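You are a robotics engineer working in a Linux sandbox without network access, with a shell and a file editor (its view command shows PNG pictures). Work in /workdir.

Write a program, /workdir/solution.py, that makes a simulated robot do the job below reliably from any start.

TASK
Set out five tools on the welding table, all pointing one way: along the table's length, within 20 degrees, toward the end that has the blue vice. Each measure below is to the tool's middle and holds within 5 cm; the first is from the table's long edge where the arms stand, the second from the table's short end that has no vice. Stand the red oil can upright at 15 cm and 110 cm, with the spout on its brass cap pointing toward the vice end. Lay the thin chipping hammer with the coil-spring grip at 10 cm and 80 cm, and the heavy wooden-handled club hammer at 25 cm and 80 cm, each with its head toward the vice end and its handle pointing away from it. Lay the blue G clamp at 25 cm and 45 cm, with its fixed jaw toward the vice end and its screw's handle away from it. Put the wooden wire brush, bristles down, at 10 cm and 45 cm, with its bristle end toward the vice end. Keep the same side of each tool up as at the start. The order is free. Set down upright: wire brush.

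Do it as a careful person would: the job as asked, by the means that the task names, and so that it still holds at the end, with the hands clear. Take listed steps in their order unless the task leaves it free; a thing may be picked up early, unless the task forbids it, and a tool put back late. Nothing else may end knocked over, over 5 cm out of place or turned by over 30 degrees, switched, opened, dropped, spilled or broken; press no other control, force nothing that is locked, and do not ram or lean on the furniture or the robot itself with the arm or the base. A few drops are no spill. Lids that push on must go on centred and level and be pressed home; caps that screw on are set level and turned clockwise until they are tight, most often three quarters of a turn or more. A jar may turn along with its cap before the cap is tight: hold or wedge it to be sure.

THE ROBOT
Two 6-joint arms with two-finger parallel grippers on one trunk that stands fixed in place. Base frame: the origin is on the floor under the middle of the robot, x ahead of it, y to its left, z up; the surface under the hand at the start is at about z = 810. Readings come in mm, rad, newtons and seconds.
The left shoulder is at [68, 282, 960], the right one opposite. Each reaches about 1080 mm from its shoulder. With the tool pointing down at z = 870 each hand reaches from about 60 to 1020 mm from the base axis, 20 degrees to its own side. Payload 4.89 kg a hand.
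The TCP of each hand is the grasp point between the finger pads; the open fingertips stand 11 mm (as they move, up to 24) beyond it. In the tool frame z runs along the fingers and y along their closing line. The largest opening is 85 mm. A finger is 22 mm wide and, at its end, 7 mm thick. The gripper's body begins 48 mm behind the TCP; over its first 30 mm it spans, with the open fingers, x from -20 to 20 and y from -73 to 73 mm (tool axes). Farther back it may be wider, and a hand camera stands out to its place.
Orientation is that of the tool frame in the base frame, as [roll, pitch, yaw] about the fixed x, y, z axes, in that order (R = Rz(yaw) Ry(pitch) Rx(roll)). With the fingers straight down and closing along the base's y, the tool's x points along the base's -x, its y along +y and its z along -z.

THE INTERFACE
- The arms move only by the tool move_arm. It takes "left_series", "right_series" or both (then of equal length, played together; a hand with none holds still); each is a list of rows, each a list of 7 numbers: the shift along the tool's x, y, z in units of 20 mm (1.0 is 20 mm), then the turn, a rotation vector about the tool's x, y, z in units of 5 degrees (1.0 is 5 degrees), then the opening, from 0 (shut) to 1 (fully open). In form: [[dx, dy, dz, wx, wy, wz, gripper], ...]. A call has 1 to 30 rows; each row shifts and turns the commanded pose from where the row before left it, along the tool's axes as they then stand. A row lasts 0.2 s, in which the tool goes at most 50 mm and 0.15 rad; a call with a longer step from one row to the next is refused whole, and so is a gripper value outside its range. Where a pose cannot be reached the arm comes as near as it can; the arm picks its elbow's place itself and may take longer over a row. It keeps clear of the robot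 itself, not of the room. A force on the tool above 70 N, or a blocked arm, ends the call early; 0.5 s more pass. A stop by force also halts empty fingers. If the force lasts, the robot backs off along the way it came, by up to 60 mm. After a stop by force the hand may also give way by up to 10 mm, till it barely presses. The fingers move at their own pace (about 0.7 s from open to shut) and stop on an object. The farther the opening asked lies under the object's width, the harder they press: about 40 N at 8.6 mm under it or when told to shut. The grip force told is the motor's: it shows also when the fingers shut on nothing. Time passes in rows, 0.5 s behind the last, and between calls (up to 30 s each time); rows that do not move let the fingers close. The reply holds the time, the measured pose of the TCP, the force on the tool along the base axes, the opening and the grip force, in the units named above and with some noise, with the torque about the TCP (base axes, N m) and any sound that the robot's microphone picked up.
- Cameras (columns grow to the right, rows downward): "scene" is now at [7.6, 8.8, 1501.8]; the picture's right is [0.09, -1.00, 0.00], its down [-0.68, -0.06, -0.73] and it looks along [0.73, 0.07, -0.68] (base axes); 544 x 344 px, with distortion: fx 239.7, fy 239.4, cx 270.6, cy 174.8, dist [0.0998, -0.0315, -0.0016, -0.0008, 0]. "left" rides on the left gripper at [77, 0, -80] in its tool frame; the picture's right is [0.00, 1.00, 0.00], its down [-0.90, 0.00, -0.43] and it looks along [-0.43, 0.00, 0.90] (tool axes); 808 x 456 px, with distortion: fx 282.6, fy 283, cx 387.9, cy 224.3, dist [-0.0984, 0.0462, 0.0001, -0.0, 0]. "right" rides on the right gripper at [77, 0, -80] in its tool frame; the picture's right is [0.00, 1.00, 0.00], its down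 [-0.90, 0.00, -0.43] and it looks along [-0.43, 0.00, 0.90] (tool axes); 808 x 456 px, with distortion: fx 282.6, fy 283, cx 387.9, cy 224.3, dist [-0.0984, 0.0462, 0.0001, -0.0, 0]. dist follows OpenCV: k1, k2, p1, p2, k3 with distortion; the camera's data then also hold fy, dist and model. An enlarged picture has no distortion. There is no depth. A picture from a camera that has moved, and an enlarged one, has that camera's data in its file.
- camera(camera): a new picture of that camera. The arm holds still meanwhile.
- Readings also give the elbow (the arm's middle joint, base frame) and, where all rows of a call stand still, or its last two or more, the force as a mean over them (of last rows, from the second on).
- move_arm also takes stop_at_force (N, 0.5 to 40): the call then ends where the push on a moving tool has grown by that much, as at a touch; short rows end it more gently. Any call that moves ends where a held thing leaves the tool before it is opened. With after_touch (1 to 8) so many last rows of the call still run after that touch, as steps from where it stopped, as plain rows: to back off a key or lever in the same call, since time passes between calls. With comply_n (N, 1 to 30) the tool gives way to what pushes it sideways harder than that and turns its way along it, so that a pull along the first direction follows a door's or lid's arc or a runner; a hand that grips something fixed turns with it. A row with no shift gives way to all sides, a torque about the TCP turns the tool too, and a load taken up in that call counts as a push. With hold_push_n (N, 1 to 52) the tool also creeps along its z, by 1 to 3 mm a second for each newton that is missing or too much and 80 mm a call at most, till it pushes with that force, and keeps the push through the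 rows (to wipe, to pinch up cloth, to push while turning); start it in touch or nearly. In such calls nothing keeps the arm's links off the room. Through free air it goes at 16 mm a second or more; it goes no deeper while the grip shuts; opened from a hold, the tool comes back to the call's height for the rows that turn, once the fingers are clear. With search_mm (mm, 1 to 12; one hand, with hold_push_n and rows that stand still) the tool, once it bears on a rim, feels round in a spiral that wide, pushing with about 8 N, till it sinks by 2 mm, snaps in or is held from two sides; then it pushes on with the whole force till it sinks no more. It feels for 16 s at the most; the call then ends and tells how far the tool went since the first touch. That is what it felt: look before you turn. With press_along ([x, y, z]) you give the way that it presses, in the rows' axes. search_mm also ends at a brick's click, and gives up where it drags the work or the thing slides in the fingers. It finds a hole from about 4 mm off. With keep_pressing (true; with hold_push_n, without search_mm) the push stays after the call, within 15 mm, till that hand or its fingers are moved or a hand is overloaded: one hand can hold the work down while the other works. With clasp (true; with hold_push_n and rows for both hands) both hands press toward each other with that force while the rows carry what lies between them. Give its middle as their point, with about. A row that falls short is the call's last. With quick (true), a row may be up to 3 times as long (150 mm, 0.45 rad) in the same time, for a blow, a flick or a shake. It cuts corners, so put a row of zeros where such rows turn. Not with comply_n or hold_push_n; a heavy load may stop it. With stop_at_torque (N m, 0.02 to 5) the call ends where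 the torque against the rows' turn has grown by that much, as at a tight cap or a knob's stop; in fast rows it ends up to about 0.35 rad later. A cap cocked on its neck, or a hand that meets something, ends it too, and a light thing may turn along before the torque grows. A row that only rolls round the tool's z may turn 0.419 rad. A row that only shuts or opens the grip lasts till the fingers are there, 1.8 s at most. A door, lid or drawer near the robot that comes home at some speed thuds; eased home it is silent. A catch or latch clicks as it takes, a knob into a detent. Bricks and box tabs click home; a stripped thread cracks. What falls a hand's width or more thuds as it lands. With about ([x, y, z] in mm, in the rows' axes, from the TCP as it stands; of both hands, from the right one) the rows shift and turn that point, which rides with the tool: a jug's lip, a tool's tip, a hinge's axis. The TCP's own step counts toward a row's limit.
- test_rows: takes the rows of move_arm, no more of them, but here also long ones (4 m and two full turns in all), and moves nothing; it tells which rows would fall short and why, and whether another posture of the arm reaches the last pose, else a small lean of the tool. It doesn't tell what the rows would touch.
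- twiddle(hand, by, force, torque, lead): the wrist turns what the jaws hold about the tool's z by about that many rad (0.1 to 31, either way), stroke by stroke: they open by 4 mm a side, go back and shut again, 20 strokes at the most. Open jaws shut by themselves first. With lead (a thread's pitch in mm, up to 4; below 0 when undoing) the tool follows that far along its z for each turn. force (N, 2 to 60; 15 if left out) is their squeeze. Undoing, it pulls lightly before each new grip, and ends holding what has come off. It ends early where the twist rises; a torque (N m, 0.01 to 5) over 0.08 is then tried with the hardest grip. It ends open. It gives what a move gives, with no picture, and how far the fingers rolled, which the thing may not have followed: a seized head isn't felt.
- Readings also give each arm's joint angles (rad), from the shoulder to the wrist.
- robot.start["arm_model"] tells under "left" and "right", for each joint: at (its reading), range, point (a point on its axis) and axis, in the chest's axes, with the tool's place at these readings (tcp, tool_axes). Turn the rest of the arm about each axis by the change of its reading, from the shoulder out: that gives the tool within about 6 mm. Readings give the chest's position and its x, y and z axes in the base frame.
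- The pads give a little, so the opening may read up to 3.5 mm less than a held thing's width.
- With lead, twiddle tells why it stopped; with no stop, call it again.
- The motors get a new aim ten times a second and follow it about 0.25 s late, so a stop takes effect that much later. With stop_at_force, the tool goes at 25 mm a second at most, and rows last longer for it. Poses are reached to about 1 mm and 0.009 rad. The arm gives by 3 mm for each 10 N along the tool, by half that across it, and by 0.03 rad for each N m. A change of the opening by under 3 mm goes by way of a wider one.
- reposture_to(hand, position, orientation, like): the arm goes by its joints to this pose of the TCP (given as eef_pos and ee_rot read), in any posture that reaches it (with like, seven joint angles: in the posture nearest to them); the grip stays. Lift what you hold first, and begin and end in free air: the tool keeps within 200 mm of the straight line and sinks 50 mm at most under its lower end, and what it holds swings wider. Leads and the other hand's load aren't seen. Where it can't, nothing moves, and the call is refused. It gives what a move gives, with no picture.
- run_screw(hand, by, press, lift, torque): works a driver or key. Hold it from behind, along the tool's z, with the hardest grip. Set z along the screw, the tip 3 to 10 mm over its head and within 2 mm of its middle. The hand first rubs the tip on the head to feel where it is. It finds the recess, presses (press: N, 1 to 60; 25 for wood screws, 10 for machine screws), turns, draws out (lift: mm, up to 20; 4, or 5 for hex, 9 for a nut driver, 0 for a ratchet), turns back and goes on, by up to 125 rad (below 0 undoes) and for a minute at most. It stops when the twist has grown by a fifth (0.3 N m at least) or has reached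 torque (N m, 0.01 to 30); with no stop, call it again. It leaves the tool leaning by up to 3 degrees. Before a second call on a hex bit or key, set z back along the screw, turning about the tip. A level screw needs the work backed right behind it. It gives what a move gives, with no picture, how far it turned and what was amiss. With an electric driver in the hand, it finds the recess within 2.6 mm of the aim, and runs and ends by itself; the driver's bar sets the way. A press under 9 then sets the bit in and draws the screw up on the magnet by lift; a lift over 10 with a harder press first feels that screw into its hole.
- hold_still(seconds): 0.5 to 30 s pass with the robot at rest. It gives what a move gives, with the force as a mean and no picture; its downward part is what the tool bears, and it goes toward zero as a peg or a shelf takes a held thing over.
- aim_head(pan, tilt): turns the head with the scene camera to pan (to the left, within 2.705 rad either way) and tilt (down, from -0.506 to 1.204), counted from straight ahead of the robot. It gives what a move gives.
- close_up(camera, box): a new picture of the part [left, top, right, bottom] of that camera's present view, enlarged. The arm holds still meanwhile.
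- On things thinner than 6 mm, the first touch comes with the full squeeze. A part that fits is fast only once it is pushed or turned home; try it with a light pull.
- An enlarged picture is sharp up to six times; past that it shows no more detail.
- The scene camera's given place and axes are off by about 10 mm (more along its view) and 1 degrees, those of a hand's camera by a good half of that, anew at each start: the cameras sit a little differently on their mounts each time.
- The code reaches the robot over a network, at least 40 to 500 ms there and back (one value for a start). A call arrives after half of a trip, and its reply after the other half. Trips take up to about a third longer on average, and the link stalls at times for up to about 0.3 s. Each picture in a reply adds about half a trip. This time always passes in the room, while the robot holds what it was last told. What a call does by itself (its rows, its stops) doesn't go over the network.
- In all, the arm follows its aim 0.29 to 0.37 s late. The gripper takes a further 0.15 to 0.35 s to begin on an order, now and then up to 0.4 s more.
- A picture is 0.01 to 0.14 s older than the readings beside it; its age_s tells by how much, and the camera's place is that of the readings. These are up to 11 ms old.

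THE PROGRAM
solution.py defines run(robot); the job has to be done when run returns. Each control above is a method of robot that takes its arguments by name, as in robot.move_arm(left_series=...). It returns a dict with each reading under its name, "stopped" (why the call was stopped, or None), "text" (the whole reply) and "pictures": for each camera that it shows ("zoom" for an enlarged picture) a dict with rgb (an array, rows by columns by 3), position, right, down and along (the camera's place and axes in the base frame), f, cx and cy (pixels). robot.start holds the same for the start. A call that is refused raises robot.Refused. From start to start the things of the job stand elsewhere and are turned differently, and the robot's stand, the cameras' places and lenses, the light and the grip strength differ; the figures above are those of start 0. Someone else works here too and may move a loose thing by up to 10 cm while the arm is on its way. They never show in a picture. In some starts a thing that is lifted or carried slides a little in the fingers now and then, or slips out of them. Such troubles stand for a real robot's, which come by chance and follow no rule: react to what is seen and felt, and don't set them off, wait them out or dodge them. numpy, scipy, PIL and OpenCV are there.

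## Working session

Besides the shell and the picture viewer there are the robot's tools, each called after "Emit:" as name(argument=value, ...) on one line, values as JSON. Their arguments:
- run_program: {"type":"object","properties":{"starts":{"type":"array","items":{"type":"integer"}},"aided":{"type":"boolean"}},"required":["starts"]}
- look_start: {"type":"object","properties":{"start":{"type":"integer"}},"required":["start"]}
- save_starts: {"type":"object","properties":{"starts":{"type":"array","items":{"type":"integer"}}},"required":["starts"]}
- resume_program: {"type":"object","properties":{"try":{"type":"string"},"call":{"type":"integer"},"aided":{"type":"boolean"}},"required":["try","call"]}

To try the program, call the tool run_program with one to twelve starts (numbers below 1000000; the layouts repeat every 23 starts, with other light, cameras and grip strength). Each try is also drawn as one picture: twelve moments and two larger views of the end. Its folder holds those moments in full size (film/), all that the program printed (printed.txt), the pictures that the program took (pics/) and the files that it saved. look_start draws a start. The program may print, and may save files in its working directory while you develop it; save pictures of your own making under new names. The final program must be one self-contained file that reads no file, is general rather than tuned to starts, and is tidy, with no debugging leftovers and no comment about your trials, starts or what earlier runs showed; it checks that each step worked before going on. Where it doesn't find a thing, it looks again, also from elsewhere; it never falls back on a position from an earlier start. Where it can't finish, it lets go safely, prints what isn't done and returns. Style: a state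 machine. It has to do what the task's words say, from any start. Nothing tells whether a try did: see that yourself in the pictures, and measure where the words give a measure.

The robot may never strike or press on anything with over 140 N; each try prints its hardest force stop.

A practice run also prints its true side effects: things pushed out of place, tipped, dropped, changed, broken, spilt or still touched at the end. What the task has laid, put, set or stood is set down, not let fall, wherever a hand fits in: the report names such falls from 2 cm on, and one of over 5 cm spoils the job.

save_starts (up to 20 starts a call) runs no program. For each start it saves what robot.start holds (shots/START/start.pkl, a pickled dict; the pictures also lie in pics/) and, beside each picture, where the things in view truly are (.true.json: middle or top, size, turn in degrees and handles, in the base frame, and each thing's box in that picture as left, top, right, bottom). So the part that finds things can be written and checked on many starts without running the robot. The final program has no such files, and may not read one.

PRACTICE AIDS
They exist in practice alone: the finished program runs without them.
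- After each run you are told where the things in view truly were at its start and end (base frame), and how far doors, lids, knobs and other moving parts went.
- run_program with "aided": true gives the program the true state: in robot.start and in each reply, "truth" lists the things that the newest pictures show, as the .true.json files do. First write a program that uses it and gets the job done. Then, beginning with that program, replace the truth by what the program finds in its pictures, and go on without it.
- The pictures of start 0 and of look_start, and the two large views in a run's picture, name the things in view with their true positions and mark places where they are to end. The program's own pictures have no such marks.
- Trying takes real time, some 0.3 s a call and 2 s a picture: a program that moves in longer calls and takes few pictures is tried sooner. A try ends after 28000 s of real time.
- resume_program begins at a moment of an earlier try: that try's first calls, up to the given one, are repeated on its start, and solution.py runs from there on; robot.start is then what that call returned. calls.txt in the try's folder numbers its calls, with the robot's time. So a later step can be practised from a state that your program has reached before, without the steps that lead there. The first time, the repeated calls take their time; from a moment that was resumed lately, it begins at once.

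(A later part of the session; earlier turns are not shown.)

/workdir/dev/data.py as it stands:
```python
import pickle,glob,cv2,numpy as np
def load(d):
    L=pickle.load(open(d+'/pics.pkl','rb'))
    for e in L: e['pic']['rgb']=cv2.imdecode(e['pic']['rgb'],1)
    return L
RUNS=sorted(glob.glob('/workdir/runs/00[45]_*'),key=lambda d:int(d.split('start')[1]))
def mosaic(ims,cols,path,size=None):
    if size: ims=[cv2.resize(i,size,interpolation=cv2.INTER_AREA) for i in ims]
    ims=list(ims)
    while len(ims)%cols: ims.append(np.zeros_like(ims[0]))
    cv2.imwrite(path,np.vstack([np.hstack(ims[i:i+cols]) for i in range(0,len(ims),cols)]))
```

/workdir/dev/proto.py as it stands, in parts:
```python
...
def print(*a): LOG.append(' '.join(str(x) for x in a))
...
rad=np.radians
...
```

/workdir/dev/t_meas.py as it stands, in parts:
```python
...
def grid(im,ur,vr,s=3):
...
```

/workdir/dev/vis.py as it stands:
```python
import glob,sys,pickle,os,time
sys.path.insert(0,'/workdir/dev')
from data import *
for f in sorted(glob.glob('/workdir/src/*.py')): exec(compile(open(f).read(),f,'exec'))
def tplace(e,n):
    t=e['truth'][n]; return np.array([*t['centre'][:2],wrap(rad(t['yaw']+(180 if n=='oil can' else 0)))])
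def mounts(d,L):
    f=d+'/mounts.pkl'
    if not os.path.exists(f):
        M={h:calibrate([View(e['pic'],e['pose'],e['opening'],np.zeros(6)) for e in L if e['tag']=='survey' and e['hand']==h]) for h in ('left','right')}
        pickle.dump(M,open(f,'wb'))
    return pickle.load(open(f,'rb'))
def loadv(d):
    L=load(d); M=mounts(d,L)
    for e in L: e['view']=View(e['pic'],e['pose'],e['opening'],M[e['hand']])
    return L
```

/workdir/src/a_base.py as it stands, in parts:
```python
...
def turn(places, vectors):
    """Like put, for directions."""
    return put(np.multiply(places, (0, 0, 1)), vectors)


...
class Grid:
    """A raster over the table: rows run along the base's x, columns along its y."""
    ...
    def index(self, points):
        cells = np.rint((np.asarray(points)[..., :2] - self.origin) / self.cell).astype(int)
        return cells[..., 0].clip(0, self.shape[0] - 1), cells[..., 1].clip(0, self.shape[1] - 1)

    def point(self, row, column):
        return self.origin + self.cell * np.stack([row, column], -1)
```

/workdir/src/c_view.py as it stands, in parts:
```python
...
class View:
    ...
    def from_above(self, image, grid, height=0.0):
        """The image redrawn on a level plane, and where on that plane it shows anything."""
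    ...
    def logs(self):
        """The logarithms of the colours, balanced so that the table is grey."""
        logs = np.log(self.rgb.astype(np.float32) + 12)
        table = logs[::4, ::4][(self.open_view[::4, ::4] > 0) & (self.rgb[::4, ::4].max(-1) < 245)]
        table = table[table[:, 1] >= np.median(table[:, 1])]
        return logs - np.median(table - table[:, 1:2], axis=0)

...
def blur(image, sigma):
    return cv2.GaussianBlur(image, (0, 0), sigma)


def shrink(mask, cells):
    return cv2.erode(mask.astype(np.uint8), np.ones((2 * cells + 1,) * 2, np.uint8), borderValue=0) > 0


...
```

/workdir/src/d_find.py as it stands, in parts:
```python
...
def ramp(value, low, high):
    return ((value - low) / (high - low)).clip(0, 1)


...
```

View /workdir/dev/m0.png

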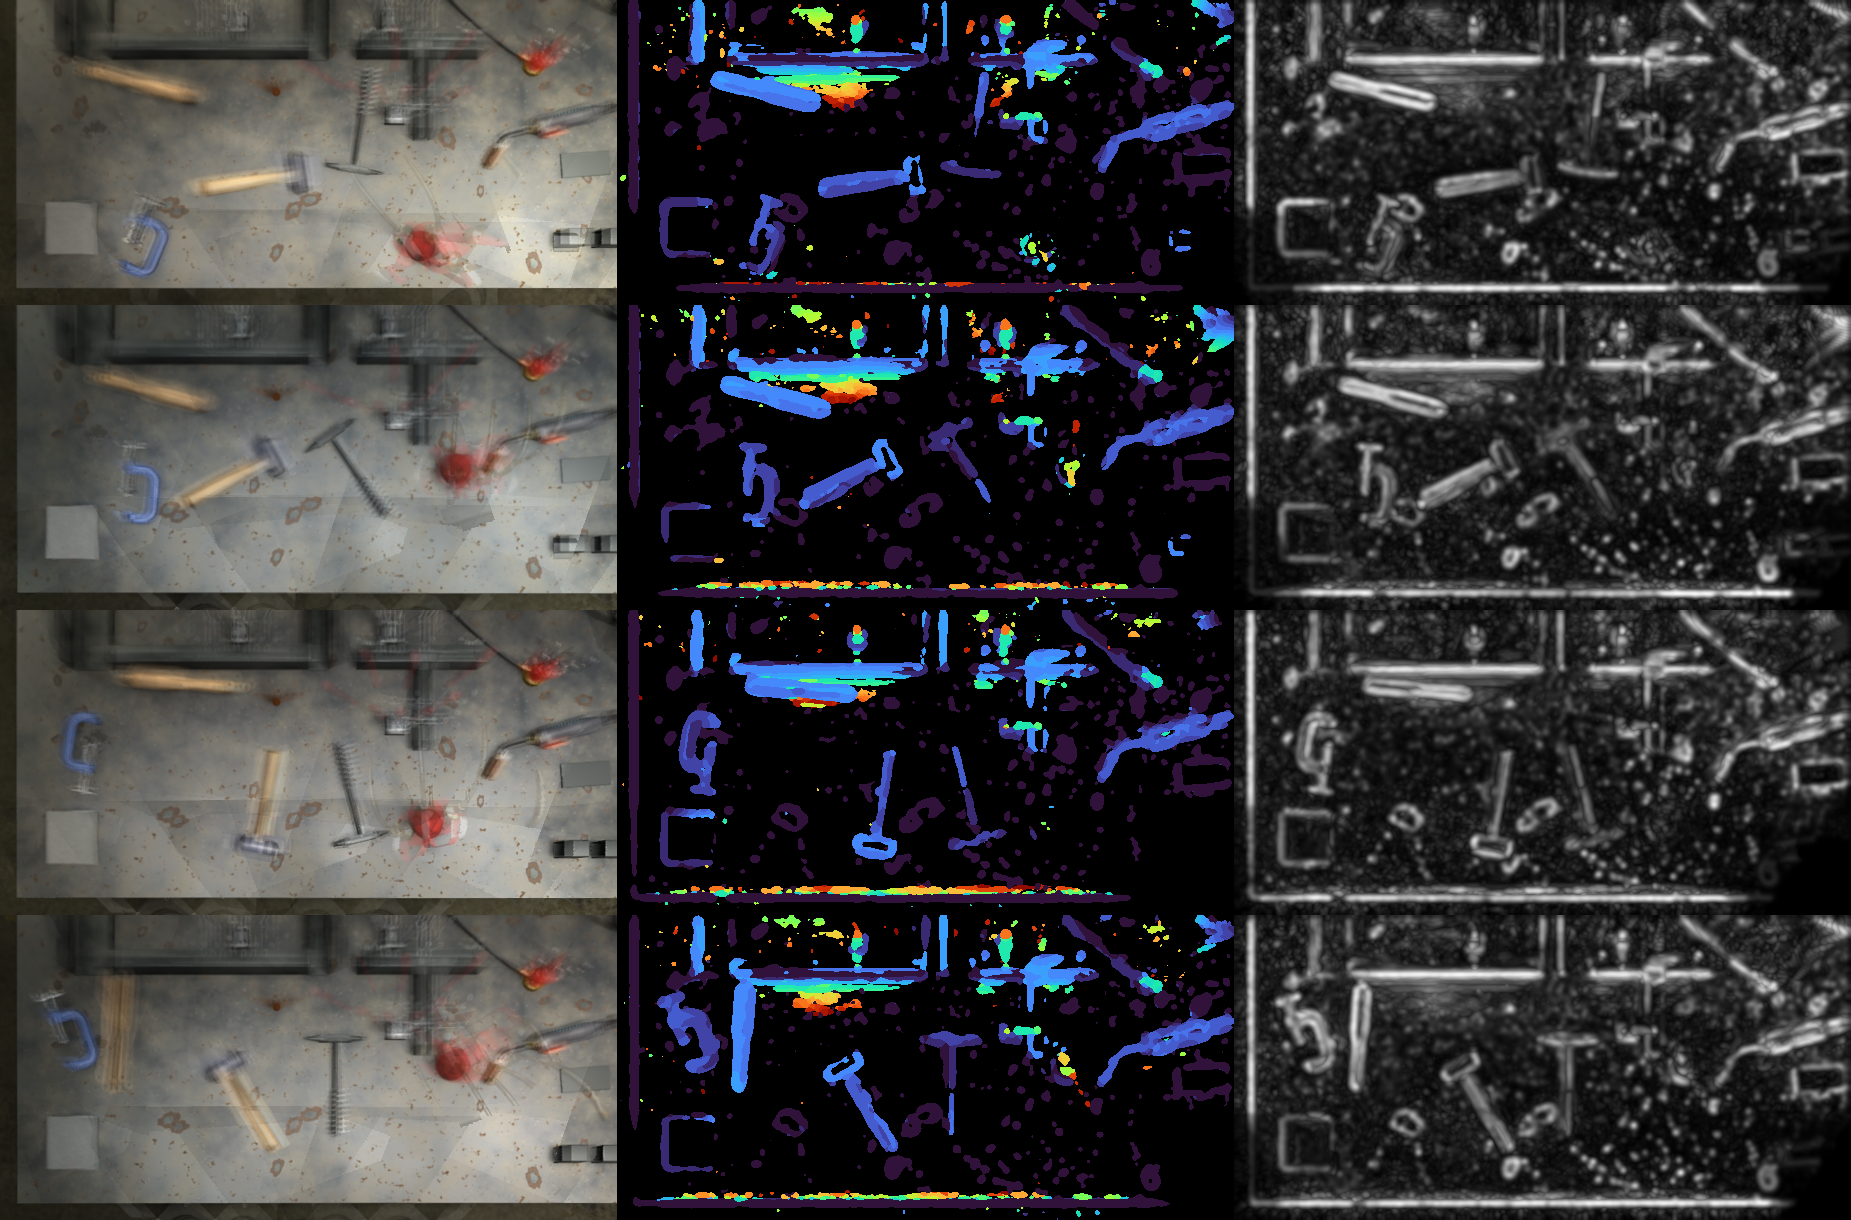

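```bash
cd /workdir && cat > dev/t_sweep.py <<'E'
import sys; sys.path.insert(0,'/workdir/dev')
from vis import *
def sweep(views,grid,levels):
    scores=[]; hull=[]
    imgs=[blur(np.dstack([v.logs.mean(-1),ramp(v.logs[...,0]-v.logs[...,1],.2,.35)]),.7) for v in views]
    for h in levels:
        total=own=seen=red=0
        for v,g in zip(views,imgs):
            p,shown=v.from_above(g,grid,h); shown=shrink(shown,2).astype(np.float32); red=red+p[...,1]*shown; p=p[...,0]
            d=p-blur(p,1.5); d*=shown/np.sqrt(blur(d*d,1.5)+.02**2)
            total=total+d; own=own+d*d; seen=seen+shown
        scores.append(blur((total*total-own)/np.maximum(seen*(seen-1),12),2)); hull.append(red/np.maximum(seen,3))
    scores=np.array(scores); rivals=np.zeros_like(scores); count=np.zeros_like(scores)
    for v in views:
        r,c=(v.eye[:2]-grid.origin)/grid.cell
        M=[np.array([[k,0,c*(1-k)],[0,k,r*(1-k)]]) for k in v.eye[2]/(v.eye[2]-levels)]
        best=np.max([cv2.warpAffine(s,m,grid.shape[::-1]) for s,m in zip(scores,M)],0)*(v.from_above(v.open_view,grid,0)[1])
        for k,m in enumerate(M):
            b=cv2.warpAffine(best,m,grid.shape[::-1],flags=cv2.WARP_INVERSE_MAP|cv2.INTER_LINEAR); rivals[k]+=b; count[k]+=b>0
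    return scores,rivals/np.maximum(count,1),np.array(hull)
ims=[]
for k in sys.argv[1:]:
    L=loadv(RUNS[int(k)]); S=[e for e in L if e['tag']=='survey']; V=[e['view'] for e in S]
    c=S[-1]['truth']['welding table']['top']; ex,ey=c[0]-400,c[1]+920
    g=Grid((ex-40,ex+720),(ey-1500,ey+40),2.5); t=time.time(); lv=np.arange(0,200,7.)
    sc,riv,hull=sweep(V,g,lv); print(time.time()-t)
    col=lambda H:cv2.applyColorMap((H*1.27).astype(np.uint8),cv2.COLORMAP_TURBO)*((H>0)[...,None]).astype(np.uint8)
    for m in ((sc>.2)&(sc>.8*riv),(sc>.15)&(sc>.9*riv),hull>.6): ims.append(col((m*lv[:,None,None]).max(0))[::-1,::-1])
mosaic(ims,3,'dev/m0.png')
E
python dev/t_sweep.py 3 6 9 12
```

```text
6.151829242706299
5.45945930480957
4.8744001388549805
5.048718214035034
```

View /workdir/dev/m0.png

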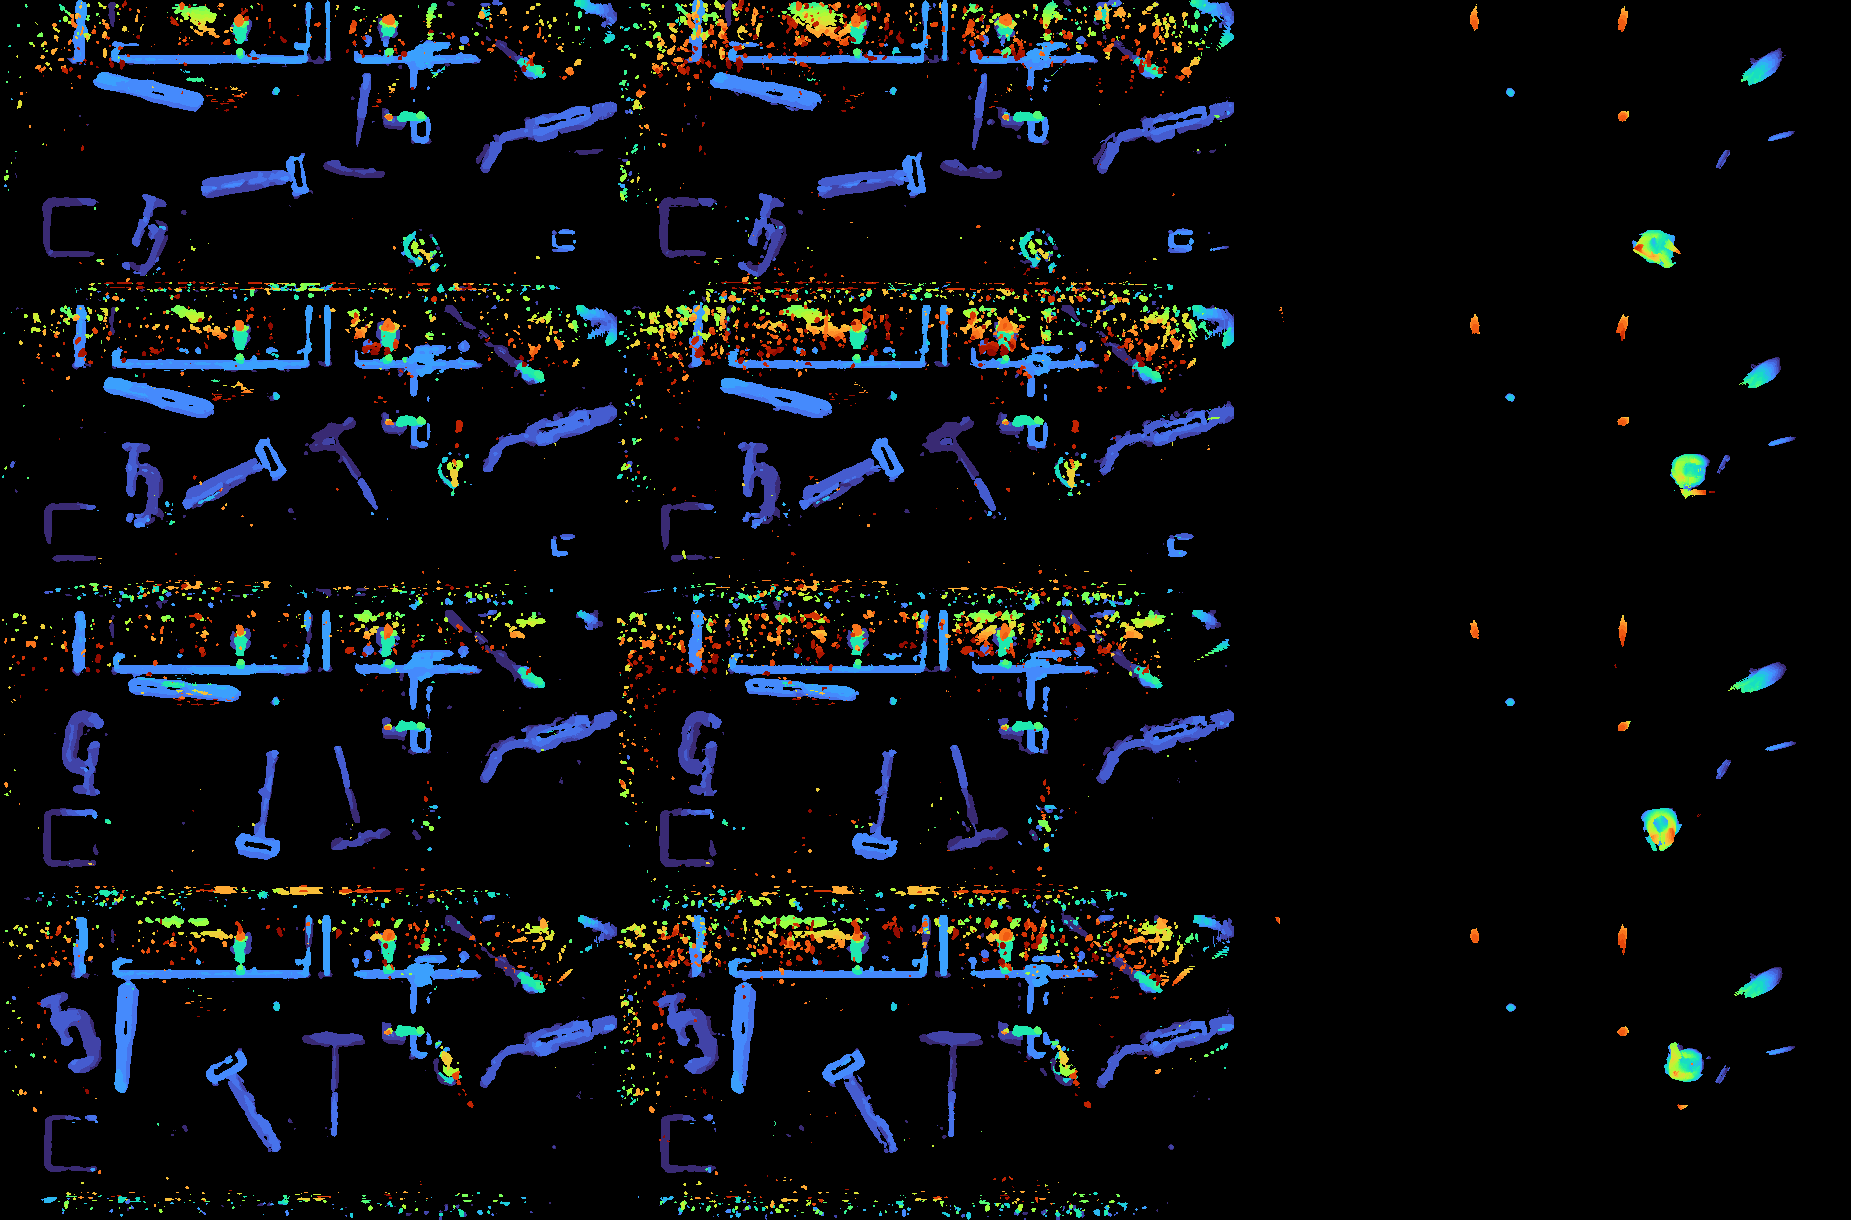

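```bash
cd /workdir && cat > src/e_table.py <<'E'


# ---------------------------------------------------------------- the table and what stands on it

@dataclass
class Table:
    corner: np.ndarray    # where the near edge meets the short end without the vice
    inward: np.ndarray    # from the near edge across the table
    to_vice: np.ndarray   # along the table's length

    def place(self, from_edge, from_end):
        """The place at these measures, pointing toward the vice end."""
        return np.append(self.corner + from_edge * self.inward + from_end * self.to_vice,
                         np.arctan2(self.to_vice[1], self.to_vice[0]))

    def measures(self, points):
        return (np.asarray(points)[..., :2] - self.corner) @ np.column_stack([self.inward, self.to_vice])


def mean_from_above(views, images, grid, height):
    """The mean of the views' images on a level plane; 0 where none shows it."""
    total, seen = 0, 0
    for view, image in zip(views, images):
        plan, shown = view.from_above(image, grid, height)
        total, seen = total + plan * shown, seen + shown
    return total / np.maximum(seen, 1)


def find_table(views):
    """Finds the table as the light, grey field beside the dark floor, and its vice as the
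    widest blue patch. Returns None where one of them isn't plain."""
    grid = Grid((150, 1100), (-1400, 1400), 2.5)
    plans = [view.from_above(blur(view.logs @ np.float32([-0.7, 0.5, 1.2]), 0.8), grid) for view in views]
    seen = np.array([shrink(shown, 2) for _, shown in plans])
    slopes = np.array([np.tanh(np.gradient(light) / np.float32(0.04)) for light, _ in plans])
    slopes = (slopes * seen[:, None]).sum(0) / np.maximum(seen.sum(0), 1)

    def best_edge(starts, runs, inward):
        """Of the lines from these starts along this run, the one that is lightest toward `inward`."""
        rise = np.tensordot(inward, slopes, 1)[grid.index(starts[:, None] + runs)].mean(1)
        return rise.max(), starts[rise.argmax()]

    edges = []
    for angle in rad(np.arange(-10, 10.1, 0.25)):
        inward, left = turn((0, 0, angle), np.eye(2))
        edges.append((*best_edge(np.outer(np.arange(200, 600), (1, 0)), np.outer(np.arange(-500, 500, 5), left), inward),
                      inward, left))
    edge_rise, on_edge, inward, left = max(edges, key=lambda edge: edge[0])

    blue = mean_from_above(views, [ramp(view.logs[..., 2] - view.logs[..., 0], 0.2, 0.4) for view in views], grid, 30)
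    offsets = grid.point(*np.indices(grid.shape)) - on_edge
    patches = cv2.blur(blue, (40, 40)) * (np.abs(offsets @ inward - 250) < 250) * (np.abs(offsets @ left) > 600)
    to_vice = left * np.sign((offsets @ left).flat[patches.argmax()])

    end_rise, corner = best_edge(on_edge - np.outer(np.arange(450, 1000), to_vice),
                                 np.outer(np.arange(10, 550, 5), inward), to_vice)
    if DEBUG: print(edge_rise, end_rise, patches.max(), patches[offsets @ to_vice < 0].max(), end=' ')
    return Table(corner, inward, to_vice) if min(edge_rise, end_rise, patches.max()) > 0.5 else None


def measure_heights(views, grid):
    """How high things stand over each cell. A point in space counts as solid where the views
    agree on its pattern better than elsewhere along their rays, or all see it red or copper."""
    levels = np.arange(0, 200, 7.0)
    images = [blur(np.dstack([view.logs.mean(-1), ramp(view.logs[..., 0] - view.logs[..., 1], 0.2, 0.35)]), 0.7)
              for view in views]
    agreement, redness = [], []
    for level in levels:
        total, own, red, seen = 0, 0, 0, 0
        for view, image in zip(views, images):
            plan, shown = view.from_above(image, grid, level)
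            shown = shrink(shown, 2).astype(np.float32)
            pattern = plan[..., 0] - blur(plan[..., 0], 1.5)
            pattern *= shown / np.sqrt(blur(pattern ** 2, 1.5) + 0.0004)
            total, own, red, seen = total + pattern, own + pattern ** 2, red + plan[..., 1] * shown, seen + shown
        pairs = np.maximum(seen * (seen - 1), 2)
        agreement.append(blur((total ** 2 - own) / np.sqrt(pairs * np.maximum(pairs, 42)), 2))
        redness.append(red / np.maximum(seen, 3))
    rivals, rays = np.zeros_like(agreement), np.zeros_like(agreement)
    for view in views:
        row, column = (view.eye[:2] - grid.origin) / grid.cell
        to_table = [np.array([[k, 0, column * (1 - k)], [0, k, row * (1 - k)]]) for k in view.eye[2] / (view.eye[2] - levels)]
        best = np.max([cv2.warpAffine(layer, warp, grid.shape[::-1]) for layer, warp in zip(agreement, to_table)], 0)
        best *= view.from_above(view.open_view, grid)[1]
        for k, warp in enumerate(to_table):
            rival = cv2.warpAffine(best, cv2.invertAffineTransform(warp), grid.shape[::-1])
            rivals[k] += rival
            rays[k] += rival > 0
    heights = levels[:, None, None]
    matched = agreement > np.maximum(0.19 + heights / 1200, 0.8 * rivals / np.maximum(rays, 1))
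    matched = cv2.morphologyEx((matched * heights).max(0), cv2.MORPH_OPEN, np.ones((3, 3), np.uint8))
    return np.maximum(matched, ((np.array(redness) > 0.6) * heights).max(0)).astype(np.float32)
E
cat > dev/t_tab.py <<'E'
import sys; sys.path.insert(0,'/workdir/dev')
from vis import *
import vis; vis.DEBUG=1
ims=[]; part=int(sys.argv[1])
for d in RUNS[part::2]:
    L=loadv(d); S=[e for e in L if e['tag']=='survey']; V=[e['view'] for e in S]
    c=S[-1]['truth']['welding table']['top']; ex,ey=c[0]-400,c[1]+920; t=time.time()
    T=find_table(V); print(d[-7:],T and (T.corner-(ex,ey)).round(1),T and T.to_vice.round(3),'%.1f'%(time.time()-t),flush=True)
    g=Grid((ex+20,ex+720),(ey-1500,ey-20),2.5); H=measure_heights(V,g)
    ims.append((cv2.applyColorMap((H*1.27).astype(np.uint8),cv2.COLORMAP_TURBO)*((H>0)[...,None]).astype(np.uint8))[::-1,::-1])
pickle.dump(ims,open('/tmp/ims%d.pkl'%part,'wb'))
E
(python dev/t_tab.py 0 >/tmp/a.txt & python dev/t_tab.py 1 > /tmp/b.txt; wait; cat /tmp/a.txt /tmp/b.txt; cd dev; python -c "
from data import *
mosaic([cv2.copyMakeBorder(i,1,1,1,1,0,value=(255,255,255)) for k in (0,1) for i in pickle.load(open('/tmp/ims%d.pkl'%k,'rb'))],3,'m0.png')")
```

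```text
0.9893889072736104 0.9993480955744967 0.8211044876069354 0.5268944898888003 _start0 [ 2. -3.] [-0. -1.] 2.4
0.9925804770588874 0.9977803036334023 0.6033228249780496 0.5406245961732566 _start2 [ 2. -1.] [-0. -1.] 1.9
0.9882895792494986 0.9951681947177733 0.8881028919159144 0.4779039053933957 _start4 [4.4 1. ] [-0.004 -1.   ] 2.3
0.9822616851076628 0.9976829082248605 0.7750145092648382 0.4482829287672939 _start6 [ 5.4 -1. ] [-0.004 -1.   ] 2.4
0.9665875494818832 0.999756881216991 0.6004462239674467 0.49250665630685947 _start8 [-1.9 -1. ] [ 0.004 -1.   ] 1.8
0.993075739979744 0.9993249622812557 0.8654893202746462 0.4618235610130796 start10 [ 2. -1.] [-0. -1.] 2.0
0.9914519739009084 0.9986206538673011 0.5828326131383983 0.4393645516589459 start13 [ 2. -3.] [-0. -1.] 1.9
0.991965082903703 0.9977212549464833 0.7442449281540576 0.4888270488228591 _start1 [ 2. -3.] [-0. -1.] 2.6
0.9824463826417923 0.9978816740990104 0.7782340997122811 0.4271778186213669 _start3 [ 2. -1.] [-0. -1.] 2.1
0.9886425988415702 0.9992695107463624 0.5676385478152588 0.4395945915028278 _start5 [ 5.1 -0. ] [-0.004 -1.   ] 2.4
0.9809575109321438 0.23262437249166812 0.5125507909727458 0.40466414422866365 _start7 None None 2.3
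0.9786054478191195 0.3413775601820326 0.43602052822272525 0.14882705537082075 _start9 None None 2.0
0.9862296441691205 0.25049356198050704 0.4560986388794845 0.17325342525116866 start12 None None 2.2
0.9462472945806526 0.9985582242514511 0.6349483002221222 0.5098919755990937 start16 [ 2. -1.] [-0. -1.] 2.4
```

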